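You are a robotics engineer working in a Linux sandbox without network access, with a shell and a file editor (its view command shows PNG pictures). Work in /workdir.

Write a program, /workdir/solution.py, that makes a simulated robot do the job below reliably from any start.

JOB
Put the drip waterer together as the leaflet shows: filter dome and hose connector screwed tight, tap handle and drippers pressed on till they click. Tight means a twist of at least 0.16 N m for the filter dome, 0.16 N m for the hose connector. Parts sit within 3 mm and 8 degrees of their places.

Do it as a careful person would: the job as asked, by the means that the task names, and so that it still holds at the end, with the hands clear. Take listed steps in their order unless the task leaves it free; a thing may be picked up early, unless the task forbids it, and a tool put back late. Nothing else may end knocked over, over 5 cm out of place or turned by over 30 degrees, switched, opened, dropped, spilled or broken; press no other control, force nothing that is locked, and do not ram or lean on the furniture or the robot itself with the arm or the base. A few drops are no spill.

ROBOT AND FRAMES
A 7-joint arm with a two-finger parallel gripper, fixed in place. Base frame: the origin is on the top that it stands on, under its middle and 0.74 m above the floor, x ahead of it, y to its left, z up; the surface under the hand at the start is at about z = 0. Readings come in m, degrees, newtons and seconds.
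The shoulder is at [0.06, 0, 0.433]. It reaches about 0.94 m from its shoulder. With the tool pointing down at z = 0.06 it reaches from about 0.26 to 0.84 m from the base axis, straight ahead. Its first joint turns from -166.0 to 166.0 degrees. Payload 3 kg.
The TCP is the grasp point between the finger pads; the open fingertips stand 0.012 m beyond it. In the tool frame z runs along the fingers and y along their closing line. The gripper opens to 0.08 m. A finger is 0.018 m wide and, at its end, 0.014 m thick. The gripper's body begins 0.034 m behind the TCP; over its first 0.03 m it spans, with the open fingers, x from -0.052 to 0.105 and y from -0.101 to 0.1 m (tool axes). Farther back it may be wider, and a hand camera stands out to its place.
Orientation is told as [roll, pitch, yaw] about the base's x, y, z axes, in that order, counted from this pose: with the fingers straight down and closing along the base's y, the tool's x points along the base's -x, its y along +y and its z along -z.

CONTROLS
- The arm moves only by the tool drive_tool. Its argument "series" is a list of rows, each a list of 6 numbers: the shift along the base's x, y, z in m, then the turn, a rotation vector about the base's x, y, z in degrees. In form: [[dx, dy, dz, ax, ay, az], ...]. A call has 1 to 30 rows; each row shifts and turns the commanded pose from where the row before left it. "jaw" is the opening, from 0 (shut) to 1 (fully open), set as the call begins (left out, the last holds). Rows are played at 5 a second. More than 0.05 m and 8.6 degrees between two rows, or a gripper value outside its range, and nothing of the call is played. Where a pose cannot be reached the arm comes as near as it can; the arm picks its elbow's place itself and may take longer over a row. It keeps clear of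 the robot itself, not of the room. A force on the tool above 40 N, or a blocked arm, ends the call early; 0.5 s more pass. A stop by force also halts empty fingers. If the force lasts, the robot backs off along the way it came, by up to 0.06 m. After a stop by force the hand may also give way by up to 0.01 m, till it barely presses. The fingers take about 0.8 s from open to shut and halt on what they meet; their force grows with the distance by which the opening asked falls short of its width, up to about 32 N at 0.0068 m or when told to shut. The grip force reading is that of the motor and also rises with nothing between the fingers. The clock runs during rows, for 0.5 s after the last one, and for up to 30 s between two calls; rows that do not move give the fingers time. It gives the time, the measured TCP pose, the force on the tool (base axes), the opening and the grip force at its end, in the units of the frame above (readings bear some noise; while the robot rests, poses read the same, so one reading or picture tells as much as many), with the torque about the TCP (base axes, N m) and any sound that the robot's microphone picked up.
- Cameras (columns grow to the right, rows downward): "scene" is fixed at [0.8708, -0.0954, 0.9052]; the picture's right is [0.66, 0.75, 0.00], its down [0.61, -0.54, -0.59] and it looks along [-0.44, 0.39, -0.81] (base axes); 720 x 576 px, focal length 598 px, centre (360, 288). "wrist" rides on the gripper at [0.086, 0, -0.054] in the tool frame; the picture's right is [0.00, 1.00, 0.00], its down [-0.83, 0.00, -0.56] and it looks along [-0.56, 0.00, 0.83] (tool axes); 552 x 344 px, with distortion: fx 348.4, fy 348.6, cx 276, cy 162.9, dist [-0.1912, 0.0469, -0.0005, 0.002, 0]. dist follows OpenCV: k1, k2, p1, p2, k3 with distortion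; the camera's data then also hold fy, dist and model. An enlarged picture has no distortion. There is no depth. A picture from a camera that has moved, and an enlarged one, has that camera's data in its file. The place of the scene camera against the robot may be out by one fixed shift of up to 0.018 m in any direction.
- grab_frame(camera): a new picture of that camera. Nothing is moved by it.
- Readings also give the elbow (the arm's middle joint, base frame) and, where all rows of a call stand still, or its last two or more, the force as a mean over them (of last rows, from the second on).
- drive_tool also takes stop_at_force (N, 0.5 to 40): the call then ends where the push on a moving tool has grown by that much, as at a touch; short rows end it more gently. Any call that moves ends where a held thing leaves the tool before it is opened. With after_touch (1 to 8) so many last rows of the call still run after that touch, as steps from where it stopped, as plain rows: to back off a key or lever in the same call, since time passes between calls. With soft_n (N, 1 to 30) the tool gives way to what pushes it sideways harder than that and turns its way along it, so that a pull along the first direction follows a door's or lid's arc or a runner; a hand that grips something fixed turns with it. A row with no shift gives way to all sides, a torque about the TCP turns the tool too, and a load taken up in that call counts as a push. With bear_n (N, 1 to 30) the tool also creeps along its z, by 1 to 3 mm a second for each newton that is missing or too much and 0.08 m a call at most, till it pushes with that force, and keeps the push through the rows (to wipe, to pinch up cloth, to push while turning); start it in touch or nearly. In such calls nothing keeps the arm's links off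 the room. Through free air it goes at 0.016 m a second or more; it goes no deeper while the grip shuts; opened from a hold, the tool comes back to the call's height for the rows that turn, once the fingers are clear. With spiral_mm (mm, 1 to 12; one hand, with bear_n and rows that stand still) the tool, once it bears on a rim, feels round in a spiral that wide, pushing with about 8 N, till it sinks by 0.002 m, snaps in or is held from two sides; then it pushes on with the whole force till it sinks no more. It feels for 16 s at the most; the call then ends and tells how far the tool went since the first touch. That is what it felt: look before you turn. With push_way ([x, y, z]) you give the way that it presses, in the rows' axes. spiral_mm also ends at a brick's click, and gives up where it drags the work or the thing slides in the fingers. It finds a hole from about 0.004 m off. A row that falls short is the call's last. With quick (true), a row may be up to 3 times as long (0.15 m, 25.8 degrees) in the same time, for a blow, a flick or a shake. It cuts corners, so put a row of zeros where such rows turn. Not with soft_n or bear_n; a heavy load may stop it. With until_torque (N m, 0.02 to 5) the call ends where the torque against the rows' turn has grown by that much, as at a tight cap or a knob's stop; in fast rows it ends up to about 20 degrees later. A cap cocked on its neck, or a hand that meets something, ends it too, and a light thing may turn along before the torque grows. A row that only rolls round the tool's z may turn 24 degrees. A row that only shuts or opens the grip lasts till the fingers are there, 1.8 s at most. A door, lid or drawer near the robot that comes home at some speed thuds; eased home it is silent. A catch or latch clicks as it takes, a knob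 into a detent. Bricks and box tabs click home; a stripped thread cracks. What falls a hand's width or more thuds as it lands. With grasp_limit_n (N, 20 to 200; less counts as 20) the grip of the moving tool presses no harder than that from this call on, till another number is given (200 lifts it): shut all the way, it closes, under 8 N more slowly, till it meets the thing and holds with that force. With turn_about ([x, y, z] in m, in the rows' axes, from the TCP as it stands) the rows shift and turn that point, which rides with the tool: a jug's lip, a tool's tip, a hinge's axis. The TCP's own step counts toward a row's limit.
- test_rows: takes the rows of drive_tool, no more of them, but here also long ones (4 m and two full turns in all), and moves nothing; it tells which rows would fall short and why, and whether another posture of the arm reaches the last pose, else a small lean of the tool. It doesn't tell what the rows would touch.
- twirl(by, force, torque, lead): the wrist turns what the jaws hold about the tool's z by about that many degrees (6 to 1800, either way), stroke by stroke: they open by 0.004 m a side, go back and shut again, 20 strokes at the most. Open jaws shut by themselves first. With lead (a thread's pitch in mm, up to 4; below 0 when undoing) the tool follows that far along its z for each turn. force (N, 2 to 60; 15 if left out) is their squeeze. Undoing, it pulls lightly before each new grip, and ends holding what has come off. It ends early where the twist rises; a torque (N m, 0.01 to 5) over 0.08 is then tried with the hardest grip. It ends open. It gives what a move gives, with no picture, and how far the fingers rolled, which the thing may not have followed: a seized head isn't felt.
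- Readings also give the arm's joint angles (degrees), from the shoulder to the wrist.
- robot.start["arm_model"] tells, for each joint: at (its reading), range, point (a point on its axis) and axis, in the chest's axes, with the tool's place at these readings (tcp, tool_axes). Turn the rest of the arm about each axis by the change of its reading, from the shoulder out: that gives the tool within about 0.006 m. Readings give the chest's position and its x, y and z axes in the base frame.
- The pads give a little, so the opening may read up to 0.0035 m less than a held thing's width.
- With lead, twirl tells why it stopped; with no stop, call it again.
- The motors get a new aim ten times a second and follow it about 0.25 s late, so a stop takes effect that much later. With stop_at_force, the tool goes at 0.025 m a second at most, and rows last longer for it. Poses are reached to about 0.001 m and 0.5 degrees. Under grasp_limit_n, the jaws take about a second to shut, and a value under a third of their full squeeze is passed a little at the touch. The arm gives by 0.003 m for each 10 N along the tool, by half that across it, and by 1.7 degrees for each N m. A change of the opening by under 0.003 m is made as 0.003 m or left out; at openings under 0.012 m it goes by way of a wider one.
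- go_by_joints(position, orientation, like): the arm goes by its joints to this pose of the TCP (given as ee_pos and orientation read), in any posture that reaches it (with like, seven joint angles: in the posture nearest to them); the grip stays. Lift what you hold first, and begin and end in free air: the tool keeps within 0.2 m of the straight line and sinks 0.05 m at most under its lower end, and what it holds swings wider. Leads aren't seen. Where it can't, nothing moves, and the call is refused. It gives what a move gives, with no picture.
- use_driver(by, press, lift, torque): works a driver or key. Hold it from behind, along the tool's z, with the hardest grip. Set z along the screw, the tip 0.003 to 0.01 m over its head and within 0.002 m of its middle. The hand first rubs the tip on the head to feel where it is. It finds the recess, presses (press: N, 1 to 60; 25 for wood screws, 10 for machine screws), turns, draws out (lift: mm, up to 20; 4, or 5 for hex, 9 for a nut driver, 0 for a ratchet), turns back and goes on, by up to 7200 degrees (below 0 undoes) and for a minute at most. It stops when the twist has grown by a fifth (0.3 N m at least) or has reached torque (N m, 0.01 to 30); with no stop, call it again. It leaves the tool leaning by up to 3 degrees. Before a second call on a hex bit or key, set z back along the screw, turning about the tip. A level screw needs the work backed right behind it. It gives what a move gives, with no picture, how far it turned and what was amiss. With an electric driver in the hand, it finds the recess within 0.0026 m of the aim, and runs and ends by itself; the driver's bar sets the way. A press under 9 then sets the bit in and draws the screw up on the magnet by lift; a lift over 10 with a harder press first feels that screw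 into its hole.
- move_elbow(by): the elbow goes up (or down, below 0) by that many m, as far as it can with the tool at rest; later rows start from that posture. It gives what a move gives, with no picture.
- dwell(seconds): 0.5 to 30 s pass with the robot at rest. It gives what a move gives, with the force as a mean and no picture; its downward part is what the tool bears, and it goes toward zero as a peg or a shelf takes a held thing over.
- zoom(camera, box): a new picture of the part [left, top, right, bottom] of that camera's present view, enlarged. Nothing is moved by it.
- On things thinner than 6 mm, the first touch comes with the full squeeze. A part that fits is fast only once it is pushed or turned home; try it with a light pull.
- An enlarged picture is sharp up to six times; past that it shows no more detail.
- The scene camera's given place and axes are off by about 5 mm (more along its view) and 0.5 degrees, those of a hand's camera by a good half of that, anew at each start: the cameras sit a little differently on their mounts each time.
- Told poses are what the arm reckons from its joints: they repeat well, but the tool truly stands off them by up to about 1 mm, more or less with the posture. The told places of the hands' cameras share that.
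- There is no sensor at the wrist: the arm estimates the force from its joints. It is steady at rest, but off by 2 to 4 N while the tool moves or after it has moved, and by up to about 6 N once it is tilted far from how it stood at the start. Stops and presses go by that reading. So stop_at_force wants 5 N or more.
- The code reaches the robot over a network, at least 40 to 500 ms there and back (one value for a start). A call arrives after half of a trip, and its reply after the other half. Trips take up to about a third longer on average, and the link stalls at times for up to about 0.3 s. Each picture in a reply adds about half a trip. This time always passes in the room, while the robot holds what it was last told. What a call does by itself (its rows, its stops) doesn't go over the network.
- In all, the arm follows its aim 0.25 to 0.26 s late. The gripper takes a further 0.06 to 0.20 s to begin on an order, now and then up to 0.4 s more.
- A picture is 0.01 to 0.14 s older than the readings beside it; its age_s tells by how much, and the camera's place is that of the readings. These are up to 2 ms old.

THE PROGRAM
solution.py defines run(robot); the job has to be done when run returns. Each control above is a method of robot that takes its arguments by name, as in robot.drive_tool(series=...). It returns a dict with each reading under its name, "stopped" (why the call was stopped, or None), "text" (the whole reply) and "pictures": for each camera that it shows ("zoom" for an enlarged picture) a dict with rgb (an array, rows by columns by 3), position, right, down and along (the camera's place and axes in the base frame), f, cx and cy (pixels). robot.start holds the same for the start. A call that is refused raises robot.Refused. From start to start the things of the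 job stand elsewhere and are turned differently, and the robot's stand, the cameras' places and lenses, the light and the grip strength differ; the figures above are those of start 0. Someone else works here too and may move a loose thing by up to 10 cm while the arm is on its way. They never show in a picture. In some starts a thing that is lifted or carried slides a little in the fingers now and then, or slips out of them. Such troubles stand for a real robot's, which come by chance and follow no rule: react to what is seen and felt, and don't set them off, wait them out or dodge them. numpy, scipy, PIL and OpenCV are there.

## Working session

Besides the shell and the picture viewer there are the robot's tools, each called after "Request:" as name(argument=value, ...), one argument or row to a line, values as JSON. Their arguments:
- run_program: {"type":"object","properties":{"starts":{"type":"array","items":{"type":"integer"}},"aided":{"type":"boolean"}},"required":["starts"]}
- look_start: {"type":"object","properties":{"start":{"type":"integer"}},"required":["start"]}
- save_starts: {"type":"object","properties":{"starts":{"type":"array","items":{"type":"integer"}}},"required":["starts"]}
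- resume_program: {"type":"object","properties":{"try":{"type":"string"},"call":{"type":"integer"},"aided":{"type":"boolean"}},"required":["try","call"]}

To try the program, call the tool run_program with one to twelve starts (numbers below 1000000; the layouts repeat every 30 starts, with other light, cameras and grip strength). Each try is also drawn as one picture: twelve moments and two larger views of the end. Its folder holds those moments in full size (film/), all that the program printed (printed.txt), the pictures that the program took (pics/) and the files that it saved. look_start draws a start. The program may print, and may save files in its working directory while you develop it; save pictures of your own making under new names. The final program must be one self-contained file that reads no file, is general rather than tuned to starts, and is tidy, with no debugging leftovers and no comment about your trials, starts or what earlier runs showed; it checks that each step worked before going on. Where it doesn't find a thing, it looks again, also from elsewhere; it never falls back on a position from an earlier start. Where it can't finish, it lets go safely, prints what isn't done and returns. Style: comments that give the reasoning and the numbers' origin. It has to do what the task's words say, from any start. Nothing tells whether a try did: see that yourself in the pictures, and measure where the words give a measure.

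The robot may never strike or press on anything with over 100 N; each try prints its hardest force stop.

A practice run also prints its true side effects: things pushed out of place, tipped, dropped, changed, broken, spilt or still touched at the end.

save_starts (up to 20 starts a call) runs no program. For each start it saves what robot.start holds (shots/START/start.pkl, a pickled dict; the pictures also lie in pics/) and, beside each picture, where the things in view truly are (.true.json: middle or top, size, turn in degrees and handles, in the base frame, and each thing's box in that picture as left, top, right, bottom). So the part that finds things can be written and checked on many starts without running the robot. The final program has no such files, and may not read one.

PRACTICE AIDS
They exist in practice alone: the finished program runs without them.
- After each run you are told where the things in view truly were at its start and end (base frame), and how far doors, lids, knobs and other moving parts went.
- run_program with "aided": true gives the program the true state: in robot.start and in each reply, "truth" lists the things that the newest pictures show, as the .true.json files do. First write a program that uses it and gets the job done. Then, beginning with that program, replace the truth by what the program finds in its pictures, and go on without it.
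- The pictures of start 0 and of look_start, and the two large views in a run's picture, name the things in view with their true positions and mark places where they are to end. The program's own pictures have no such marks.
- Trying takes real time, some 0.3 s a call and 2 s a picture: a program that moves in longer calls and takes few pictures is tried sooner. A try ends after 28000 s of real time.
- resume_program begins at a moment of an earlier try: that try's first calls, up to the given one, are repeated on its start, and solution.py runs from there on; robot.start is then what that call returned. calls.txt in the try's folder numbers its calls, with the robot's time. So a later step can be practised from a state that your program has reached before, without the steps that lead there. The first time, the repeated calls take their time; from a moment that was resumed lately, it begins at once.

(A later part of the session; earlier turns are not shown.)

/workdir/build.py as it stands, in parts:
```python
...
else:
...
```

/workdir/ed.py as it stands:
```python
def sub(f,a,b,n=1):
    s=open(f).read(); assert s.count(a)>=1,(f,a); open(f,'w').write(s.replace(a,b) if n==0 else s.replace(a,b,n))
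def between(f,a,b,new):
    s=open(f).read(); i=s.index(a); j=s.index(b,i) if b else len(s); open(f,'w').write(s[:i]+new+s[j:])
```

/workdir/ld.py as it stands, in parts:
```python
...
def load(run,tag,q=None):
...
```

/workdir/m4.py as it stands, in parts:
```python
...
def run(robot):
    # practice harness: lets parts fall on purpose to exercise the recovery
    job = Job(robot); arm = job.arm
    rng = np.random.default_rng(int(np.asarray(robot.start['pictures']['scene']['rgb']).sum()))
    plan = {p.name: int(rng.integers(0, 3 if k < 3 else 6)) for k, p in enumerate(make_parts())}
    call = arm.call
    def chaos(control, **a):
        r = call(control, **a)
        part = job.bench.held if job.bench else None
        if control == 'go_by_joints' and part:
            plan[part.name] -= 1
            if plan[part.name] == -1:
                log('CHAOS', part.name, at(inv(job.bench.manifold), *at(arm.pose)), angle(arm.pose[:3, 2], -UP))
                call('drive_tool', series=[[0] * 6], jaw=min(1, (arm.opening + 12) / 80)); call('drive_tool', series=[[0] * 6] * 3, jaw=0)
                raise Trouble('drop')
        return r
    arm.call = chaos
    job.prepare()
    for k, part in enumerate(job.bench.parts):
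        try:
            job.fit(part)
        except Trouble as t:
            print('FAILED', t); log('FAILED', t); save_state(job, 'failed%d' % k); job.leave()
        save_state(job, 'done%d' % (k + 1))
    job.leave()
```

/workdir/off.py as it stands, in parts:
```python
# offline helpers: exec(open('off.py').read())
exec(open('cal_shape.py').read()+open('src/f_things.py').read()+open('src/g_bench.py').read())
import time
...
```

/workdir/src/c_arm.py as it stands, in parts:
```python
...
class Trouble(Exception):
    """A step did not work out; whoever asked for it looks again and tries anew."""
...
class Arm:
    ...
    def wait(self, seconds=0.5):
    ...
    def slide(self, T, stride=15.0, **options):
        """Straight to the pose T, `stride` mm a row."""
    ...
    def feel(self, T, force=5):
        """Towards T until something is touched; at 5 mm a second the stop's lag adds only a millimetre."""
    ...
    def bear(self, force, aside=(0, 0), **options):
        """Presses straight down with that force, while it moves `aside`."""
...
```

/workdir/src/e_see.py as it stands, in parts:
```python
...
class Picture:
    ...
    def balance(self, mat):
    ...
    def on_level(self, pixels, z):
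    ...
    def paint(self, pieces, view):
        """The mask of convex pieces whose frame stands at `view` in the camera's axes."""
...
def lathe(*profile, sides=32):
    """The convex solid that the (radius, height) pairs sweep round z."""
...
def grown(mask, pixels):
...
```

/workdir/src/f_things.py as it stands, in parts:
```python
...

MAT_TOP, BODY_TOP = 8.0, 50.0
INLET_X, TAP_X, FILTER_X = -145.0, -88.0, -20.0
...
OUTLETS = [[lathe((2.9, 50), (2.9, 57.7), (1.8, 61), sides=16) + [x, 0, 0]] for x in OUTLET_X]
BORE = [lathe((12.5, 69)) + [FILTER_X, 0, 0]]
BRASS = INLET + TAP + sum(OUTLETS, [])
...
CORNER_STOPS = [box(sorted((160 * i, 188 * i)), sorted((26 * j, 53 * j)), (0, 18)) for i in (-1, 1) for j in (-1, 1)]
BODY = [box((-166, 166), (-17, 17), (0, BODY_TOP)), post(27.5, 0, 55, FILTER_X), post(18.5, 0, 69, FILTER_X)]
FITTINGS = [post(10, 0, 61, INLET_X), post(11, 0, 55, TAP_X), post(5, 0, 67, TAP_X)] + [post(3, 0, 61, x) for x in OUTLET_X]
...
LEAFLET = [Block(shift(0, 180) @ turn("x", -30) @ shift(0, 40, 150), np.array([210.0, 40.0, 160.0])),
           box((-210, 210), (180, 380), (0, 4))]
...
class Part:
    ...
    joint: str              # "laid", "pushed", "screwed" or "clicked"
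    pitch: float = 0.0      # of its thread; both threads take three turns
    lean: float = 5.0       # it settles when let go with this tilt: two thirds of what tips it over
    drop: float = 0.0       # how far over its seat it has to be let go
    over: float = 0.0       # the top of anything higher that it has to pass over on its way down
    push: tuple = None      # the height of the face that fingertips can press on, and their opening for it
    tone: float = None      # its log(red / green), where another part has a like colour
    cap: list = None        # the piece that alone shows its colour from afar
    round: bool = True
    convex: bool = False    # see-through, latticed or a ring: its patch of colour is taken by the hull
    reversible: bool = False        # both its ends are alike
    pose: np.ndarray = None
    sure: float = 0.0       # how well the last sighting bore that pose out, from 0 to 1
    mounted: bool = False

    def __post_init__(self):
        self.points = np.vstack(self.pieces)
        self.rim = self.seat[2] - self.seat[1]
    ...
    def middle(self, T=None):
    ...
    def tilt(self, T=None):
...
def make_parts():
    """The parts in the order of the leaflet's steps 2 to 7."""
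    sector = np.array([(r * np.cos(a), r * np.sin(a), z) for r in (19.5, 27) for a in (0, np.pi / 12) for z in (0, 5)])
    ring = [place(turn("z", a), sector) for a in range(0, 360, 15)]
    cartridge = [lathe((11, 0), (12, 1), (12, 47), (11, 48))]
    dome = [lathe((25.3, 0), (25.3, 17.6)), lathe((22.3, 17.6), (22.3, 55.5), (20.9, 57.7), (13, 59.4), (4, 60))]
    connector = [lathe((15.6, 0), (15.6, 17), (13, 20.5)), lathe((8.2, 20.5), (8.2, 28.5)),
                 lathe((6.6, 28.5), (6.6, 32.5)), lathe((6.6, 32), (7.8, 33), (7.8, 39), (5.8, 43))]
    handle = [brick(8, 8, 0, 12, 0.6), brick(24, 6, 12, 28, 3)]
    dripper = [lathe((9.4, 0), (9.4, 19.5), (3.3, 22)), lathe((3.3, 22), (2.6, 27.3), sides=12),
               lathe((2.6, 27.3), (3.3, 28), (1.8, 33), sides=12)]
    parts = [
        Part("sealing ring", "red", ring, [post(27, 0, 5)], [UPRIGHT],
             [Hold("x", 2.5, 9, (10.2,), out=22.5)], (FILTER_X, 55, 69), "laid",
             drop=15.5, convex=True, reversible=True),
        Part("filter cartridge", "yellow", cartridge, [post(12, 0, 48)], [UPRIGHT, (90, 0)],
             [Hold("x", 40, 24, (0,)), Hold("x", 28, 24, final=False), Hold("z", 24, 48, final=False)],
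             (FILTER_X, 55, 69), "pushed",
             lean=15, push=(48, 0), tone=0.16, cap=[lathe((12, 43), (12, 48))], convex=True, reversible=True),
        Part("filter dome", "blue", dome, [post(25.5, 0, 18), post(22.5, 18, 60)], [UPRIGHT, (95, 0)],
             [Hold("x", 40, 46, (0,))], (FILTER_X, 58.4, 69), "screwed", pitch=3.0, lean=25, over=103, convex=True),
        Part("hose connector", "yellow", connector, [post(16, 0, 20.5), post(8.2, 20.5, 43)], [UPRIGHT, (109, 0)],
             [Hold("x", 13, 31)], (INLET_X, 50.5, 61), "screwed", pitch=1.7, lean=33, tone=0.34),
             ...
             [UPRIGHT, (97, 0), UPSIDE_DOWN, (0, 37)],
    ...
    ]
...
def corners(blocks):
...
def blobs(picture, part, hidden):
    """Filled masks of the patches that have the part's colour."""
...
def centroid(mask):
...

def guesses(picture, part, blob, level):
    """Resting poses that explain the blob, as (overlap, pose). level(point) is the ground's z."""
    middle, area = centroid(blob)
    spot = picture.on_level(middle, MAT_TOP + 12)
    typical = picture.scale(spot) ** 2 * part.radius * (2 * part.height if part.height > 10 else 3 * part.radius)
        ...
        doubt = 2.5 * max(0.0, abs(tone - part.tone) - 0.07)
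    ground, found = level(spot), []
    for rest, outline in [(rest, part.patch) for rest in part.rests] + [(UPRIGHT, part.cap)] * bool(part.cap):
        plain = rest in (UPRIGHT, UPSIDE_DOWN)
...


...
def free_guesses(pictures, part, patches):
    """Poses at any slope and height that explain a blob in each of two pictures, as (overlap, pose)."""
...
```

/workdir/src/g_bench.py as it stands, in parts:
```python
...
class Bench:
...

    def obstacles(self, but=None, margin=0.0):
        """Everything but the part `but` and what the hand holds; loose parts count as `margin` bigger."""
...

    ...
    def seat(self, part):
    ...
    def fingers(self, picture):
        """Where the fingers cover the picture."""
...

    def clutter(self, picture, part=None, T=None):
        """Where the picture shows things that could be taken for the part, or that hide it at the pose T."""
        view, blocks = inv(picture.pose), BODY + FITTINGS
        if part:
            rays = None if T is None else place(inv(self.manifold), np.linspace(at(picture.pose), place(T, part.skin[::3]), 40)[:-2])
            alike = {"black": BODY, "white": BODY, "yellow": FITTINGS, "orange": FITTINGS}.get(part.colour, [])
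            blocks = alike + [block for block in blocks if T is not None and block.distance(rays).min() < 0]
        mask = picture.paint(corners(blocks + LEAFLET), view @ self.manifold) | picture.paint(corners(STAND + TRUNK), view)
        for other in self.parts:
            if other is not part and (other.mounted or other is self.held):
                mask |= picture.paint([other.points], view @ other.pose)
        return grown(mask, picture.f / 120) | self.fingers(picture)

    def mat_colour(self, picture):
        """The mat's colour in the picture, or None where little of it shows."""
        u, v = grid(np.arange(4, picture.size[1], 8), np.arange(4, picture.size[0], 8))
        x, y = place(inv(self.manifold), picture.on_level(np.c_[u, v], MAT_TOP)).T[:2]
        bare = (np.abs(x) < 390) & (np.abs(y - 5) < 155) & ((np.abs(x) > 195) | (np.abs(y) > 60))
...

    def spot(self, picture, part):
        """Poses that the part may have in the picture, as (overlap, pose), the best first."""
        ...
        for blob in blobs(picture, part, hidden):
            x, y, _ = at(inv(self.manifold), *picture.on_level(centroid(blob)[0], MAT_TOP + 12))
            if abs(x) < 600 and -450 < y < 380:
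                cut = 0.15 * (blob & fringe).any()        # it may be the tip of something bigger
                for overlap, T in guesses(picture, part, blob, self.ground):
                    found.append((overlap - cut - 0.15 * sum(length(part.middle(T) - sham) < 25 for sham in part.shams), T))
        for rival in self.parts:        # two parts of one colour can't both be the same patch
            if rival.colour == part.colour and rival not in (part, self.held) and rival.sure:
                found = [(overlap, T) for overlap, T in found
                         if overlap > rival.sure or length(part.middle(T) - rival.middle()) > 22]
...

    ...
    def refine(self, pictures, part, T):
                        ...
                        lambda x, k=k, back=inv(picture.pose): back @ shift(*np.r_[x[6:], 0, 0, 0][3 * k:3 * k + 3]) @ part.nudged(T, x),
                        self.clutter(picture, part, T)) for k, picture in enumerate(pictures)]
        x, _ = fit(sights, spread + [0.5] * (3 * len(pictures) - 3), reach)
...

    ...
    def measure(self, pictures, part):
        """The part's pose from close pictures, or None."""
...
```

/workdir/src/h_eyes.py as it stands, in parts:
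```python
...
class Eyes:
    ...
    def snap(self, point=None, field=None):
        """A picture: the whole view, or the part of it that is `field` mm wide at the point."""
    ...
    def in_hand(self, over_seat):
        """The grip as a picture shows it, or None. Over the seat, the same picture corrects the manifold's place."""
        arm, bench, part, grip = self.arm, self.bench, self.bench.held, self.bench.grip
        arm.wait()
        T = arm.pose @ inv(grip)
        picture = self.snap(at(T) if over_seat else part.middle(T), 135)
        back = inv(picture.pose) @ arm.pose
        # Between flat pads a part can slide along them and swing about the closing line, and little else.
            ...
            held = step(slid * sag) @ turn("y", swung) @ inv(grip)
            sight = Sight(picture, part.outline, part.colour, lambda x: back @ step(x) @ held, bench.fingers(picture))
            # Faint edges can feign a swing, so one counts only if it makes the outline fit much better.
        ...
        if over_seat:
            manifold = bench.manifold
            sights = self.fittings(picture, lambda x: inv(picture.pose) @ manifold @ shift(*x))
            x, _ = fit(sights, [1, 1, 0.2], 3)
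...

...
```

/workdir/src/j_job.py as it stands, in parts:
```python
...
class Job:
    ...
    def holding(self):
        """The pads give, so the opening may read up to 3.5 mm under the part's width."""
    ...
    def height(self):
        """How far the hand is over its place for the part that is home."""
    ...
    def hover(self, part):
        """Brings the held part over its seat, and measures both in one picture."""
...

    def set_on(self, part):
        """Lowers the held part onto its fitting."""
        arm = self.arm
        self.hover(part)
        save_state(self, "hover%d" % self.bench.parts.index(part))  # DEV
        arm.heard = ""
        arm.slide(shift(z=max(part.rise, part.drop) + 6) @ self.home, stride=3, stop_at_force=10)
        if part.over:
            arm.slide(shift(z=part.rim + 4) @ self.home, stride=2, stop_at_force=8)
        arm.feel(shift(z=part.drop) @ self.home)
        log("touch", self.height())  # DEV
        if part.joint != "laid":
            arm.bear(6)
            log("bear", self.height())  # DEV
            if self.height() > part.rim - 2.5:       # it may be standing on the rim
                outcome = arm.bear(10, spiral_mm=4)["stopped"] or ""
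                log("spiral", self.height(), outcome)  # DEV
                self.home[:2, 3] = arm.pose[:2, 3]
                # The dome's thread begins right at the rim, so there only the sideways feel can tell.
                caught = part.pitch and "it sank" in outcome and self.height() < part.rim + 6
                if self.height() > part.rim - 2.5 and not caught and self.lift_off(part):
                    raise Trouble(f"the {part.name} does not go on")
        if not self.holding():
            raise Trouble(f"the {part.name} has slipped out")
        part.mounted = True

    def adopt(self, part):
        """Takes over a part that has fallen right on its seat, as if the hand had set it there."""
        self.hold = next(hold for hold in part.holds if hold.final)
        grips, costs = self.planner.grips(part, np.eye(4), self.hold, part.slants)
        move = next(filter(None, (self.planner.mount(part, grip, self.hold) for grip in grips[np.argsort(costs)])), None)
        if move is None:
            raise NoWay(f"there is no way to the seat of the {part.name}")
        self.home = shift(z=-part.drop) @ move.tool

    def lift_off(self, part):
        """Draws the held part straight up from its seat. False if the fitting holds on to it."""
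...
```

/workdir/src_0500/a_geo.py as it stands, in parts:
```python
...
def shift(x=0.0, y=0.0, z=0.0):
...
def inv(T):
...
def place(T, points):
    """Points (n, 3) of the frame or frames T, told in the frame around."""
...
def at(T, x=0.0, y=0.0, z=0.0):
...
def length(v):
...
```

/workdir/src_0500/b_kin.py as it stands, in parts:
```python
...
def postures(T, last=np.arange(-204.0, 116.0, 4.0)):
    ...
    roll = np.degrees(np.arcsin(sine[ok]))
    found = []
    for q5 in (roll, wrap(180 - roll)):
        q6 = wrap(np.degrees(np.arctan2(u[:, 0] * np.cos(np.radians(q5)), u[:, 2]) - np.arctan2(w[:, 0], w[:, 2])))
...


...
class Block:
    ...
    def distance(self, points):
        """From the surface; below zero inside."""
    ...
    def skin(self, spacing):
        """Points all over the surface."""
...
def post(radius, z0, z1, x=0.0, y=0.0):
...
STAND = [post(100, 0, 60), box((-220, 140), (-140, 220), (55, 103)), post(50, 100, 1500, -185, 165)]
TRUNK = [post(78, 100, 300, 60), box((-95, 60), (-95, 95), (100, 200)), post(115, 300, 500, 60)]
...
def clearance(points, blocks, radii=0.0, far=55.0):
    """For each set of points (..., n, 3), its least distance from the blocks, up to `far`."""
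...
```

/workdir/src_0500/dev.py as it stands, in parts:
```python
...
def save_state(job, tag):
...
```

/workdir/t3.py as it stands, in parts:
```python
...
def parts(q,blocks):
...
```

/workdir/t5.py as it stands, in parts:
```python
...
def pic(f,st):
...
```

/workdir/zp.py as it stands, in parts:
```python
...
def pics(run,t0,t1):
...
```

```bash
cd /workdir && python - <<'E'
from ed import *
f='src/f_things.py'
sub(f,'''    cartridge = [lathe((11, 0), (12, 1), (12, 47), (11, 48))]
''','''    cartridge = [lathe((11, 0), (12, 1), (12, 5)), lathe((12, 23), (12, 25)), lathe((12, 43), (12, 47), (11, 48))]
''')
sub(f,'''cap=[lathe((12, 43), (12, 48))], convex=True, reversible=True),''','''cap=cartridge[2:], core=lathe((11, 5), (11, 43)), convex=True, reversible=True),''')
sub(f,'''    round: bool = True
''','''    core: np.ndarray = None         # a piece of another colour between them: the cartridge's grey mesh
    round: bool = True
''')
f='src/g_bench.py'
sub(f,"self.clutter(picture, part, T)) for k, picture","self.clutter(picture, part, T), part.core) for k, picture")
between(f,'    def clutter(self','    def mat_colour','''    def clutter(self, picture, part=None, T=None):
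        """Where the picture shows things that could be taken for the part, or that hide it at the pose T."""
        # Shadows, lettering and gleams can pass for black or white on anything.
        plain = part is None or part.colour in ("black", "white")
        things = [([block], corners([block]), self.manifold, plain) for block in BODY]
        things += [([block], corners([block]), self.manifold, plain or part.colour in ("yellow", "orange")) for block in FITTINGS]
        things += [(other.blocks, other.patch, other.pose, plain or other.colour == part.colour or other is self.held)
                   for other in self.parts if other is not part and (other.mounted or other is self.held)]
        rays = None if T is None else np.linspace(at(picture.pose), place(T, part.skin[::3]), 40)[:-2]
        view = inv(picture.pose)
        mask = picture.paint(corners(LEAFLET), view @ self.manifold) | picture.paint(corners(STAND + TRUNK), view)
        for blocks, pieces, pose, alike in things:
            if alike or (T is not None and clearance(place(inv(pose), rays), blocks).min() < 0):
                mask |= picture.paint(pieces, view @ pose)
        return grown(mask, picture.f / 120) | self.fingers(picture)

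''')
sub(f,'''            x, y, _ = at(inv(self.manifold), *picture.on_level(centroid(blob)[0], MAT_TOP + 12))
            if abs(x) < 600 and -450 < y < 380:
                cut = 0.15 * (blob & fringe).any()        # it may be the tip of something bigger
                for overlap, T in guesses(picture, part, blob, self.ground):
                    found.append((overlap - cut - 0.15 * sum(length(part.middle(T) - sham) < 25 for sham in part.shams), T))
''','''            cut = 0.15 * (blob & fringe).any()        # it may be the tip of something bigger
            for ground in self.levels(picture, centroid(blob)[0]):
                for overlap, T in guesses(picture, part, blob, ground):
                    shams = sum(length(part.middle(T) - sham) < 25 for sham in part.shams)
                    found.append((overlap - cut - 0.15 * shams - 0.1 * (ground >= BODY_TOP), T))
''')
sub(f,'''    def obstacles(self''','''    def levels(self, picture, pixel):
        """The heights of what a part seen at this pixel may rest on: the ground, or else the manifold's top."""
        point = picture.on_level(pixel, MAT_TOP + 12)
        x, y, _ = at(inv(self.manifold), *point)
        if abs(x) < 600 and -450 < y < 380:
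            yield self.ground(point)
            for block, top in ((BODY[0], BODY_TOP), (BODY[2], NECK_TOP)):
                if block.distance(at(inv(self.manifold), *picture.on_level(pixel, top + 12)[:2], 4)) < 3:
                    yield top

    def obstacles(self''')
f='src/f_things.py'
sub(f,"MAT_TOP, BODY_TOP = 8.0, 50.0","MAT_TOP, BODY_TOP, NECK_TOP = 8.0, 50.0, 69.0")
sub(f,"(12.5, 69)","(12.5, NECK_TOP)"); sub(f,"post(18.5, 0, 69,","post(18.5, 0, NECK_TOP,")
sub(f,"55, 69)","55, NECK_TOP)",0); sub(f,"58.4, 69)","58.4, NECK_TOP)")
sub(f,'''def guesses(picture, part, blob, level):
    """Resting poses that explain the blob, as (overlap, pose). level(point) is the ground's z."""''','''def guesses(picture, part, blob, ground):
    """Poses of rest at the height `ground` that explain the blob, as (overlap, pose)."""''')
sub(f,"spot = picture.on_level(middle, MAT_TOP + 12)","spot = picture.on_level(middle, ground + 12)")
sub(f,"    ground, found = level(spot), []\n","    found = []\n")
f='src/h_eyes.py'
sub(f,'''        """The grip as a picture shows it, or None. Over the seat, the same picture corrects the manifold's place."""
        arm, bench, part, grip = self.arm, self.bench, self.bench.held, self.bench.grip
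        arm.wait()
        T = arm.pose @ inv(grip)
        picture = self.snap(at(T) if over_seat else part.middle(T), 135)
''','''        """The grip as a picture shows it, or None. Over the seat, the same view corrects the manifold's place."""
        arm, bench, part, grip = self.arm, self.bench, self.bench.held, self.bench.grip
        arm.wait()
        picture = self.snap(part.middle(arm.pose @ inv(grip)), 135)
''')
sub(f,"held, bench.fingers(picture))","held, bench.fingers(picture), part.core)")
sub(f,'''            manifold = bench.manifold
            sights''','''            manifold, picture = bench.manifold, self.snap(at(part.pose), 135)
            sights''')
E
grep -n "TROUBLE" -B14 runs/026_start34/log.txt | grep -v "dwell\|go_by" | cut -c1-260 | head -36
```

```text
179-in hand filter dome 0.97 [-1.01, -0.88, -0.63, 0.0, -0.01, -0.0]
180-seat [0.41, 0.11, 0.0] 0.85 63
181-STATE hover2 clock 230.9
182-   . 233.0 drive [-0.2, -1.2, -10.7, 0.0, -0.2, -0.0] {'stop_at_force': 10} [421.2, 309.6, 148.0] [-0.3, -0.3, 104.9] F [-0.6, 0.0, 0.9] T [-0.16, 0.15, 0.15] w 45.5 32.7  
183-   . 237.6 drive [-0.1, -0.1, -35.6, -0.1, 0.3, 0.0] {'stop_at_force': 8} [421.0, 310.0, 112.5] [0.2, -0.3, 104.9] F [0.5, -0.8, 1.4] T [-0.05, 0.1, 0.29] w 45.5 32.7  
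184-   . 239.6 drive [0.1, -0.5, -14.7, 0.0, -0.2, -0.0] {'stop_at_force': 5} [420.3, 309.5, 106.7] [0.3, -0.3, 104.9] F [-0.5, 0.5, 1.9] T [-0.04, 0.22, 0.17] w 45.1 32.5 stopped in row 7: the force on the tool changed by as much as was asked; the commanded p
185-touch 8.93
186-   . 241.9 drive [0.0, 0.0, 0.0, 0.0, 0.0, 0.0] {'bear_n': 6, 'push_way': [0, 0, -1]} [420.4, 309.5, 106.7] [0.3, -0.3, 104.9] F [-3.2, -1.0, 5.5] T [-0.05, 0.24, 0.14] w 45.1 32.7  
187-bear 8.93
188-   . 259.1 drive [0.0, 0.0, 0.0, 0.0, 0.0, 0.0] {'bear_n': 10, 'push_way': [0, 0, -1], 'spiral_mm': 4} [420.2, 309.2, 106.5] [0.3, 0.0, 104.4] F [3.1, -6.1, 12.0] T [-0.04, 0.21, 0.22] w 45.1 31.7  ['the tool went since the first touch: [-0.0002, -0.0003, 
189-spiral 8.73 
190-   . 265.2 drive [0.0, 0.0, 51.9, 0.4, -0.2, 0.5] {'stop_at_force': 16} [417.1, 311.5, 154.0] [0.5, -0.1, 105.1] F [0.6, 0.0, 1.2] T [-0.04, 0.29, 0.0] w 45.1 31.7  
191-lift off 56.23
192:TROUBLE the filter dome does not go on
--
360-pick error [0.2, -0.03, 0.15, -0.22, -0.08, -0.1]
361-   . 518.4 drive [0.0, 0.0, 0.0, 0.0, 0.0, 0.0] {'jaw': 0.0, 'grasp_limit_n': 200} [496.6, 153.3, 25.9] [11.6, 46.9, 71.4] F [2.2, -2.4, 2.5] T [0.25, 0.12, -0.07] w 30.4 33.5  
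362-   . 519.7 drive [0.0, 0.0, 20.0, 0.0, 0.0, 0.0]  [496.4, 153.4, 45.8] [11.6, 46.9, 71.4] F [1.2, -1.8, 2.0] T [0.13, 0.12, -0.01] w 30.4 33.4  
364-in hand hose connector 0.93 [-0.67, -0.37, 1.17, 0.0, 0.0, -0.0]
372-in hand hose connector 0.83 [0.06, -0.8, 0.21, -0.0, 0.0, 0.0]
373-[('tap handle', array([585., 130.,   8.]), np.float64(97.0), np.float64(0.87), np.float64(-1.0))]
374:TROUBLE the spot for the hose connector is no longer free
--
1102-   . 1420.5 drive [2.2, -3.0, -6.4, 0.2, -0.2, 0.2] {'stop_at_force': 7} [670.9, 293.2, 24.5] [-0.6, -26.0, -52.9] F [-0.1, 0.6, 4.0] T [0.05, 0.19, 0.18] w 32.9 0.0  
1103-pick error [-1.01, 0.42, -0.66, 0.37, -0.08, 0.07]
1104-   . 1421.8 drive [0.0, 0.0, 0.0, 0.0, 0.0, 0.0] {'jaw': 0.0, 'grasp_limit_n': 200} [670.6, 293.5, 24.4] [-0.2, -26.1, -52.7] F [0.9, 0.4, 3.2] T [0.09, 0.29, 0.25] w 17.8 32.5  
1105-   . 1423.2 drive [0.0, 0.0, 20.0, 0.0, 0.0, 0.0]  [670.4, 293.8, 43.8] [-0.2, -26.1, -52.7] F [0.4, -0.5, 2.8] T [0.07, 0.08, 0.27] w 17.8 32.4  
1116:TROUBLE the arm was stopped on its way: the held thing left the tool; the commanded pose is now the measured one
```

```bash
cd /workdir && sed -n 188p runs/026_start34/log.txt | cut -c200-520; sed -n 365,371p runs/026_start34/log.txt | cut -c1-110; grep -h -A1 "spiral_mm" runs/02[1256]_start*/log.txt | grep -v "^--" | sed 's/.*\] F/F/' | cut -c1-330 | sed 's/the tool went since the first touch//' | head -40
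```

```text
'the tool went since the first touch: [-0.0002, -0.0003, -0.0002]']
   . 522.7 go_by dq 0.1  [496.5, 153.2, 61.0] [11.6, 46.9, 71.4] F [-0.6, -2.8, 1.0] T [0.25, 0.07, 0.2] w 30.
   . 524.6 go_by dq 0.6  [468.7, 180.2, 76.6] [36.3, 13.6, 97.2] F [0.3, -2.1, 1.6] T [0.19, 0.01, -0.04] w 30
   . 526.5 go_by dq 0.3  [464.4, 200.6, 62.1] [29.5, -19.9, 111.8] F [1.5, -3.6, 2.3] T [0.24, 0.11, -0.02] w 
   . 528.5 go_by dq 0.1  [475.2, 202.6, 53.7] [0.1, -35.4, 139.9] F [0.5, -3.3, 1.5] T [0.11, 0.1, -0.03] w 30
   . 529.5 go_by dq 0.2  [476.3, 203.0, 54.6] [0.1, -35.4, 139.9] F [-0.3, -2.7, 1.7] T [-0.02, -0.08, -0.06] 
   . 530.4 go_by dq 0.1  [474.8, 202.7, 54.1] [0.1, -35.4, 139.9] F [0.4, -2.7, 1.7] T [0.0, -0.03, -0.05] w 3
   . 531.6 dwell  {'seconds': 0.5} [475.0, 202.6, 54.2] [0.1, -35.4, 139.9] F [0.5, -2.7, 1.7] T [0.0, -0.02, 
F [-2.0, -0.7, -0.4] T [0.1, -0.06, 0.0] w 45.8 32.0 stopped in row 8: it sank and bears again, or is held from two sides; the commanded pose is now the measured o [': [0.0001, 0.0, 0.0]']
spiral 8.42 stopped in row 8: it sank and bears again, or is held from two sides; the commanded pose is now the measured one
F [1.2, 0.7, 0.9] T [-0.02, 0.2, 0.04] w 45.9 34.0 stopped in row 8: it sank and bears again, or is held from two sides; the commanded pose is now the measured o [': [0.0001, 0.0, -0.0001]']
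spiral 8.23 stopped in row 8: it sank and bears again, or is held from two sides; the commanded pose is now the measured one
F [3.0, 2.2, 5.7] T [-0.01, 0.1, -0.03] w 45.0 33.7  [': [-0.0004, 0.0035, -0.0012]']
spiral 7.38 
F [-1.9, 0.7, 1.9] T [-0.17, -0.21, 0.17] w 45.2 41.7 stopped in row 8: it sank and bears again, or is held from two sides; the commanded pose is now the measured o [': [0.0, -0.0001, 0.0]']
spiral 8.41 stopped in row 8: it sank and bears again, or is held from two sides; the commanded pose is now the measured one
F [-1.1, 1.3, 0.0] T [-0.11, 0.02, 0.27] w 45.2 27.9 stopped in row 8: it sank and bears again, or is held from two sides; the commanded pose is now the measured o [': [0.0001, 0.0, 0.0]']
spiral 8.59 stopped in row 8: it sank and bears again, or is held from two sides; the commanded pose is now the measured one
F [-6.2, -0.8, 9.8] T [0.34, -0.15, -0.06] w 45.4 37.0  [': [-0.0009, -0.0027, -0.0011]']
spiral 9.4 
F [-1.7, -2.4, 3.5] T [0.23, -0.04, 0.07] w 46.1 37.8 stopped in row 8: it sank and bears again, or is held from two sides; the commanded pose is now the measured o [': [0.0, 0.0, 0.0]']
spiral 10.26 stopped in row 8: it sank and bears again, or is held from two sides; the commanded pose is now the measured one
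F [-0.6, -0.7, 2.4] T [0.09, -0.06, 0.0] w 18.0 38.0 stopped in row 8: it sank and bears again, or is held from two sides; the commanded pose is now the measured o [': [-0.0009, -0.0009, -0.0013]', 'heard: snap']
spiral 0.86 stopped in row 8: it sank and bears again, or is held from two sides; the commanded pose is now the measured one
F [-0.8, -0.8, 2.1] T [0.02, -0.06, 0.02] w 45.7 41.9 stopped in row 8: it sank and bears again, or is held from two sides; the commanded pose is now the measured o [': [0.0001, -0.0011, 0.0002]']
spiral 9.0 stopped in row 8: it sank and bears again, or is held from two sides; the commanded pose is now the measured one
F [-1.2, 2.8, 0.3] T [0.0, -0.07, 0.07] w 45.2 28.1 stopped in row 8: it sank and bears again, or is held from two sides; the commanded pose is now the measured o [': [0.0001, 0.0, -0.0001]']
spiral 8.89 stopped in row 8: it sank and bears again, or is held from two sides; the commanded pose is now the measured one
F [-0.7, 0.1, 2.0] T [0.07, -0.07, -0.15] w 45.9 34.6 stopped in row 8: it sank and bears again, or is held from two sides; the commanded pose is now the measured o [': [0.0, 0.0, 0.0]']
spiral 9.42 stopped in row 8: it sank and bears again, or is held from two sides; the commanded pose is now the measured one
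F [-0.1, 1.9, 8.0] T [0.04, -0.16, -0.12] w 46.0 31.1  [': [0.0, -0.0001, -0.0003]']
spiral 8.45 
F [-0.3, 1.3, 3.9] T [-0.25, 0.07, -0.08] w 45.8 44.0 stopped in row 8: it sank and bears again, or is held from two sides; the commanded pose is now the measured o [': [0.0, 0.0, 0.0]']
spiral 8.32 stopped in row 8: it sank and bears again, or is held from two sides; the commanded pose is now the measured one
F [-0.1, 2.3, 3.0] T [-0.17, 0.02, -0.02] w 17.9 44.0 stopped in row 8: it sank and bears again, or is held from two sides; the commanded pose is now the measured o [': [-0.0018, -0.0018, -0.0109]', 'heard: snap']
spiral 0.97 stopped in row 8: it sank and bears again, or is held from two sides; the commanded pose is now the measured one
F [0.6, -2.3, 0.4] T [0.1, -0.1, 0.03] w 11.0 39.2 stopped in row 8: it sank and bears again, or is held from two sides; the commanded pose is now the measured o [': [-0.0005, -0.0008, -0.0103]', 'heard: snap']
spiral 0.74 stopped in row 8: it sank and bears again, or is held from two sides; the commanded pose is now the measured one
F [3.1, -6.1, 12.0] T [-0.04, 0.21, 0.22] w 45.1 31.7  [': [-0.0002, -0.0003, -0.0002]']
spiral 8.73 
F [0.2, 0.7, 0.3] T [0.13, 0.05, 0.2] w 45.8 33.6 stopped in row 8: it sank and bears again, or is held from two sides; the commanded pose is now the measured o [': [0.0, -0.0001, 0.0]']
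spiral 8.95 stopped in row 8: it sank and bears again, or is held from two sides; the commanded pose is now the measured one
F [0.9, -1.3, 4.3] T [-0.06, 0.23, 0.03] w 18.2 33.1 stopped in row 8: it sank and bears again, or is held from two sides; the commanded pose is now the measured o [': [-0.0015, 0.0011, -0.0097]']
spiral 2.18 stopped in row 8: it sank and bears again, or is held from two sides; the commanded pose is now the measured one
F [0.1, 0.5, 0.6] T [-0.18, 0.04, 0.26] w 45.9 37.3 stopped in row 8: it sank and bears again, or is held from two sides; the commanded pose is now the measured o [': [0.0001, 0.0, 0.0]']
spiral 9.02 stopped in row 8: it sank and bears again, or is held from two sides; the commanded pose is now the measured one
```

```bash
cd /workdir && python - <<'E'
from ed import *
f='src/j_job.py'
between(f,"    def set_on(self","    def adopt(",'''    def set_on(self, part):
        """Sets the held part on its fitting; where it stays on the rim, it is lifted and measured anew."""
        for _ in range(3):
            self.hover(part)
            save_state(self, "hover%d" % self.bench.parts.index(part))  # DEV
            went_on = self.lower(part) or not self.lift_off(part)
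            if not self.holding():
                raise Trouble(f"the {part.name} has slipped out")
            if went_on:
                part.mounted = True
                return
        raise Trouble(f"the {part.name} does not go on")

    def lower(self, part):
        """Lowers the held part from over its seat. False if it does not get past the rim."""
        arm = self.arm
        arm.heard = ""
        arm.slide(shift(z=max(part.rise, part.drop) + 6) @ self.home, stride=3, stop_at_force=10)
        if part.over:
            arm.slide(shift(z=part.rim + 4) @ self.home, stride=2, stop_at_force=8)
        arm.feel(shift(z=part.drop) @ self.home)
        log("touch", self.height())  # DEV
        if part.joint == "laid":
            return True
        arm.bear(6)
        log("bear", self.height())  # DEV
        if self.height() < part.rim - 2.5:
            return True
        outcome = arm.bear(10, spiral_mm=4)["stopped"] or ""
        log("spiral", self.height(), outcome)  # DEV
        self.home[:2, 3] = arm.pose[:2, 3]
        # The dome's thread begins right at the rim, so there only the sideways feel can tell.
        caught = part.pitch and "it sank" in outcome and self.height() < part.rim + 6
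        return caught or self.height() < part.rim - 2.5

''')
E
cat > t12.py <<'E'
from t5 import *
from zp import pics
import time
def log(*a): print(*a)
def show(*a): pass
run='026_start39'; st=pickle.load(open(f'runs/{run}/state_hover1.pkl','rb')); B=Bench(st['M'])
for p,v in zip(B.parts,st['parts']): p.pose,p.sure,p.mounted=v
c=B.parts[1]; c.sure=0
def get(f):
    p=pic(f,st); p.tool=p.told@inv(st['mount']); p.opening=80
    m=B.mat_colour(p)
    if m is not None: p.balance(m)
    return p
P=[get(f) for f,t in pics(run,150,175)]
for p in P:
    s=B.spot(p,c)[:1]; print(round(p.f),at(p.pose).round(),[(round(o,2),c.middle(T).round(),c.tilt(T).round()) for o,T in s])
c.pose=B.spot(P[0],c)[0][1]; t=time.time()
T=B.measure(P[:2],c); print(c.middle(T),c.tilt(T),time.time()-t)
t=time.time(); F=sorted(free_guesses(P[:2],c,[next(blobs(p,c,B.clutter(p,c))) for p in P[:2]]),key=lambda g:-g[0]); print([(round(o,2),c.middle(T).round(),c.tilt(T).round()) for o,T in F[:3]],time.time()-t)
E
OMP_NUM_THREADS=1 python t12.py
```

```text
749 [335. 230. 254.] [(np.float64(0.72), array([321., 322.,  81.]), np.float64(90.0))]
749 [307. 230. 254.] [(np.float64(0.7), array([321., 322.,  81.]), np.float64(90.0))]
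749 [307. 230. 254.] [(np.float64(0.7), array([321., 322.,  81.]), np.float64(90.0))]
749 [335. 231. 254.] [(np.float64(0.72), array([321., 322.,  81.]), np.float64(90.0))]
749 [306. 230. 253.] [(np.float64(0.7), array([321., 322.,  81.]), np.float64(90.0))]
289 [455.  76. 279.] [(np.float64(0.69), array([305., 329.,  32.]), np.float64(0.0))]
289 [418. 116. 357.] [(np.float64(0.49), array([316., 310.,  42.]), np.float64(0.0))]
289 [340. 225. 358.] [(np.float64(0.39), array([320., 305.,  42.]), np.float64(0.0))]
289 [ 70. 250. 390.] [(np.float64(0.51), array([386., 201.,  32.]), np.float64(0.0))]Traceback (most recent call last):
  File "/workdir/t12.py", line 18, in <module>
    T=B.measure(P[:2],c); print(c.middle(T),c.tilt(T),time.time()-t)
  File "<string>", line 1094, in measure
  File "<string>", line 1086, in judge
  File "<string>", line 1073, in refine
NameError: name 'show' is not defined
```

```bash
cd /workdir && sed -i 's/^def log(\*a): print(\*a)/import t5; t5.log=lambda *a:print(*a); t5.show=lambda *a:0/; /^def show/d' t12.py && OMP_NUM_THREADS=1 python t12.py | tail -8
```

```text
289 [ 70. 250. 390.] [(np.float64(0.51), array([386., 201.,  32.]), np.float64(0.0))]
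   guess filter cartridge 0.7239638855651039 [0.94 0.92] [321.1  321.09  80.54] 97.9307904656877
   guess filter cartridge 0.6856084656084657 [0.32 0.33] [320.48 311.73  94.08] 9.036959089788692
   guess filter cartridge 0.5287749287749288 [0.05 0.42] [325.36 344.95  45.76] 23.010642517094233
   guess filter cartridge 0.513169195533925 [0.58 0.18] [314.89 350.03  30.13] 100.99335284496478
   guess filter cartridge 0.5112250712250712 [0.23 0.56] [325.72 344.37  38.91] 97.97007158339686
[321.1  321.09  80.54] 97.9307904656877 0.23787879943847656
[(np.float64(0.91), array([321., 322.,  81.]), np.float64(90.0)), (np.float64(0.91), array([321., 322.,  81.]), np.float64(90.0)), (np.float64(0.91), array([321., 321.,  81.]), np.float64(60.0))] 0.11110591888427734
```

```bash
cd /workdir && ls -l --time-style=+%H:%M runs/026_start*/film.png | awk '{print $6,$7}'; for s in 30 33 39; do ls -lt --time-style=+%H:%M runs/026_start$s/pics | sed -n '2p;$p' | awk '{print $6,$7}'; ls runs/026_start$s/pics | wc -l; done; OMP_NUM_THREADS=1 python sim.py 0 8 -f; python build.py m4.py
```

```text
00:00 runs/026_start30/film.png
00:00 runs/026_start33/film.png
00:00 runs/026_start34/film.png
00:00 runs/026_start39/film.png
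00:00 runs/026_start40/film.png
00:00 runs/026_start41/film.png
00:00 000_scene.json
00:00 986_zoom.png
428
00:00 000_scene.json
00:00 991_zoom.png
458
00:00 000_scene.json
00:00 613_zoom.png
352
2035 lines
```

```bash
cd /workdir && sed -i 's/rng.integers(0, 3 if k < 3 else 6)/rng.integers(2, 8 if k < 3 else 13)/' m4.py && python build.py m4.py
```

```text
2035 lines
```

Request:
run_program(
  starts=[61,62,67,69],
)

```text
start 61: the program ran to its end; ended at 1925 s after 1549 calls; force stops 0; side effects: none; picture: runs/027_start61/film.png
truly, at the start (base frame, m): sealing ring middle [0.552, 0.028, 0.021], turned -135.0 degrees; filter cartridge middle [0.628, 0.163, 0.032], turned -125.0 degrees; filter dome middle [0.611, 0.099, 0.038], turned -56.0 degrees; hose connector middle [0.296, 0.063, 0.021], turned -103.0 degrees; tap handle middle [0.402, 0.123, 0.016], turned 109.0 degrees; black dripper middle [0.075, -0.382, 0.017], turned -108.0 degrees; green dripper middle [0.407, -0.233, 0.018], turned 156.0 degrees; white dripper middle [0.126, -0.417, 0.017], turned -104.0 degrees; drip manifold middle [0.332, -0.106, 0.039], turned -135.0 degrees; watering board middle [0.336, -0.11, 0.009], turned -135.0 degrees
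truly, at the end (base frame, m): sealing ring middle [0.347, -0.092, 0.057], turned -6.0 degrees; filter cartridge middle [0.346, -0.092, 0.078], turned -19.0 degrees; filter dome middle [0.544, -0.111, 0.033], turned -52.0 degrees; hose connector middle [0.435, -0.004, 0.072], turned -84.0 degrees; tap handle middle [0.394, -0.044, 0.07], turned 45.0 degrees; red dripper middle [0.299, -0.139, 0.067], turned -114.0 degrees; black dripper middle [0.275, -0.164, 0.067], turned 127.0 degrees; green dripper middle [0.25, -0.188, 0.067], turned -176.0 degrees; white dripper middle [0.225, -0.213, 0.067], turned -80.0 degrees; drip manifold middle [0.332, -0.106, 0.039], turned -135.0 degrees; watering board middle [0.336, -0.11, 0.009], turned -135.0 degrees; waterer leaflet middle [0.527, -0.301, 0.134], turned -135.0 degrees
FAILED the filter dome could not be fitted

start 62: the program ran to its end; ended at 2339 s after 1456 calls; force stops 0; side effects: none; picture: runs/027_start62/film.png
truly, at the start (base frame, m): sealing ring middle [0.37, -0.09, 0.021], turned -90.0 degrees; filter cartridge middle [0.45, -0.215, 0.032], turned -161.0 degrees; filter dome middle [0.319, 0.043, 0.038], turned -179.0 degrees; hose connector middle [0.06, -0.255, 0.013], turned -83.0 degrees; tap handle middle [0.171, -0.257, 0.016], turned 150.0 degrees; red dripper middle [0.262, -0.705, 0.018], turned -123.0 degrees; black dripper middle [0.448, -0.664, 0.018], turned 24.0 degrees; green dripper middle [0.464, -0.573, 0.018], turned -70.0 degrees; white dripper middle [0.3, -0.651, 0.018], turned -48.0 degrees; drip manifold middle [0.31, -0.34, 0.039], turned -90.0 degrees; watering board middle [0.315, -0.34, 0.009], turned -90.0 degrees
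truly, at the end (base frame, m): sealing ring middle [0.311, -0.322, 0.056], turned -156.0 degrees; filter dome middle [0.311, -0.321, 0.088], turned -162.0 degrees; hose connector middle [0.311, -0.196, 0.072], turned 175.0 degrees; tap handle middle [0.311, -0.253, 0.07], turned -90.0 degrees; red dripper middle [0.311, -0.387, 0.067], turned -18.0 degrees; black dripper middle [0.311, -0.422, 0.067], turned 113.0 degrees; green dripper middle [0.311, -0.457, 0.067], turned -102.0 degrees; white dripper middle [0.311, -0.492, 0.067], turned -127.0 degrees; drip manifold middle [0.311, -0.341, 0.039], turned -90.0 degrees; watering board middle [0.315, -0.34, 0.009], turned -90.0 degrees; waterer leaflet middle [0.585, -0.34, 0.134], turned -90.0 degrees
truly, parts that move: right window sash turns from 0 (shut) to 80 (open) degrees: 0 at the start, 0 to 0 on the way, 0 at the end
FAILED the filter cartridge could not be fitted

start 67: the program ran to its end; ended at 1943 s after 1500 calls; force stops 0; side effects: none; picture: runs/027_start67/film.png
truly, at the start (base frame, m): sealing ring middle [0.622, 0.099, 0.021], turned -135.0 degrees; filter cartridge middle [0.682, 0.059, 0.032], turned -121.0 degrees; filter dome middle [0.671, 0.17, 0.038], turned 5.0 degrees; hose connector middle [0.325, 0.143, 0.013], turned -132.0 degrees; tap handle middle [0.456, 0.248, 0.015], turned -44.0 degrees; red dripper middle [0.254, -0.327, 0.018], turned 44.0 degrees; black dripper middle [0.101, -0.267, 0.018], turned 35.0 degrees; green dripper middle [0.376, -0.273, 0.018], turned 176.0 degrees; white dripper middle [0.173, -0.29, 0.018], turned 65.0 degrees; drip manifold middle [0.403, -0.035, 0.039], turned -135.0 degrees; watering board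 middle [0.407, -0.039, 0.009], turned -135.0 degrees; waterer leaflet middle [0.598, -0.23, 0.134], turned -135.0 degrees
truly, at the end (base frame, m): sealing ring middle [0.418, -0.02, 0.057], turned 153.0 degrees; filter cartridge middle [0.418, -0.021, 0.078], turned 110.0 degrees; filter dome middle [0.645, -0.025, 0.033], turned -60.0 degrees; hose connector middle [0.506, 0.067, 0.072], turned 124.0 degrees; tap handle middle [0.466, 0.027, 0.07], turned -135.0 degrees; red dripper middle [0.371, -0.068, 0.067], turned 55.0 degrees; black dripper middle [0.346, -0.092, 0.067], turned -10.0 degrees; green dripper middle [0.322, -0.117, 0.067], turned -85.0 degrees; white dripper middle [0.297, -0.142, 0.067], turned -179.0 degrees; drip manifold middle [0.404, -0.035, 0.039], turned -135.0 degrees; watering board middle [0.407, -0.039, 0.009], turned -135.0 degrees; waterer leaflet middle [0.598, -0.23, 0.134], turned -135.0 degrees
FAILED the filter dome could not be fitted

start 69: the program ran to its end; ended at 1672 s after 1384 calls; force stops 0; side effects: none; picture: runs/027_start69/film.png
truly, at the start (base frame, m): sealing ring middle [0.09, 0.37, 0.021], turned 0.0 degrees; filter cartridge middle [0.112, 0.308, 0.032], turned -25.0 degrees; filter dome middle [0.015, 0.4, 0.038], turned 174.0 degrees; hose connector middle [0.41, 0.195, 0.021], turned -113.0 degrees; tap handle middle [0.472, 0.146, 0.015], turned -95.0 degrees; red dripper middle [0.652, 0.283, 0.018], turned -108.0 degrees; black dripper middle [0.615, 0.442, 0.018], turned -159.0 degrees; green dripper middle [0.39, 0.455, 0.018], turned 98.0 degrees; white dripper middle [0.709, 0.384, 0.018], turned 98.0 degrees; drip manifold middle [0.34, 0.31, 0.039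], turned 0.0 degrees; watering board middle [0.34, 0.315, 0.009], turned 0.0 degrees
truly, at the end (base frame, m): sealing ring middle [0.321, 0.311, 0.056], turned -156.0 degrees; filter dome middle [0.322, 0.31, 0.088], turned -106.0 degrees; hose connector middle [0.197, 0.31, 0.072], turned -119.0 degrees; tap handle middle [0.254, 0.31, 0.07], turned 0.0 degrees; red dripper middle [0.388, 0.31, 0.067], turned -70.0 degrees; black dripper middle [0.423, 0.31, 0.067], turned 5.0 degrees; green dripper middle [0.458, 0.31, 0.067], turned 130.0 degrees; white dripper middle [0.493, 0.31, 0.067], turned 44.0 degrees; drip manifold middle [0.342, 0.31, 0.039], turned 0.0 degrees; watering board middle [0.341, 0.315, 0.009], turned 0.0 degrees; waterer leaflet middle [0.34, 0.585, 0.134], turned 0.0 degrees
```

```bash
cd /workdir; for s in 61 67 62; do echo == $s; awk '/CHAOS (filter)/{p=1} p&&/CHAOS|TROUBLE|located|^take|FAILED|^put|STATE done/{print} /FAILED/{if(p) exit}' runs/027_start$s/log.txt | cut -c1-120 | uniq -c | head -44; done
```

```text
== 61
      1 CHAOS filter cartridge [-259.93, 46.93, 104.67] 0.58
      1 TROUBLE drop
      1 located filter cartridge [522.59, 56.55, 23.05] tilt 82.38 heading -44.33
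      1 take filter cartridge x (0, 0) 31.87 5.55
      1 TROUBLE the arm was stopped on its way: the held thing left the tool; the commanded pose is now the measured one
      1 located filter cartridge [550.47, 216.7, 19.98] tilt 91.02 heading -8.98
      1 take filter cartridge x (0, 0) 24.98 2.97
      1 put 7.5 3.63
      1 located filter cartridge [507.46, 184.36, 31.92] tilt 0.13 heading -67.37
      1 take filter cartridge x None 0.13 1.33
      1 STATE done2 clock 408.2
      1 located filter dome [610.6, 98.55, 37.64] tilt 0.15 heading -170.62
      1 take filter dome x None 0.15 2.22
      1 CHAOS filter dome [-181.92, 26.56, 123.97] 5.48
      1 TROUBLE drop
      4 TROUBLE the filter dome is nowhere to be seen
      1 FAILED the filter dome could not be fitted
== 67
      1 CHAOS filter cartridge [-182.16, 87.09, 87.57] 0.22
      1 TROUBLE drop
      1 located filter cartridge [594.21, 32.47, 32.07] tilt 0.04 heading -41.09
      1 take filter cartridge x None 0.04 0.46
      1 STATE done2 clock 190.6
      1 located filter dome [671.73, 170.8, 37.51] tilt 0.12 heading -148.22
      1 take filter dome x None 0.12 0.45
      1 CHAOS filter dome [-176.72, 22.7, 122.67] 0.58
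      1 TROUBLE drop
      4 TROUBLE the filter dome is nowhere to be seen
      1 FAILED the filter dome could not be fitted
== 62
      1 CHAOS filter cartridge [-38.63, 22.41, 132.4] 0.0
      1 TROUBLE drop
      4 TROUBLE the filter cartridge is nowhere to be seen
      1 FAILED the filter cartridge could not be fitted
```

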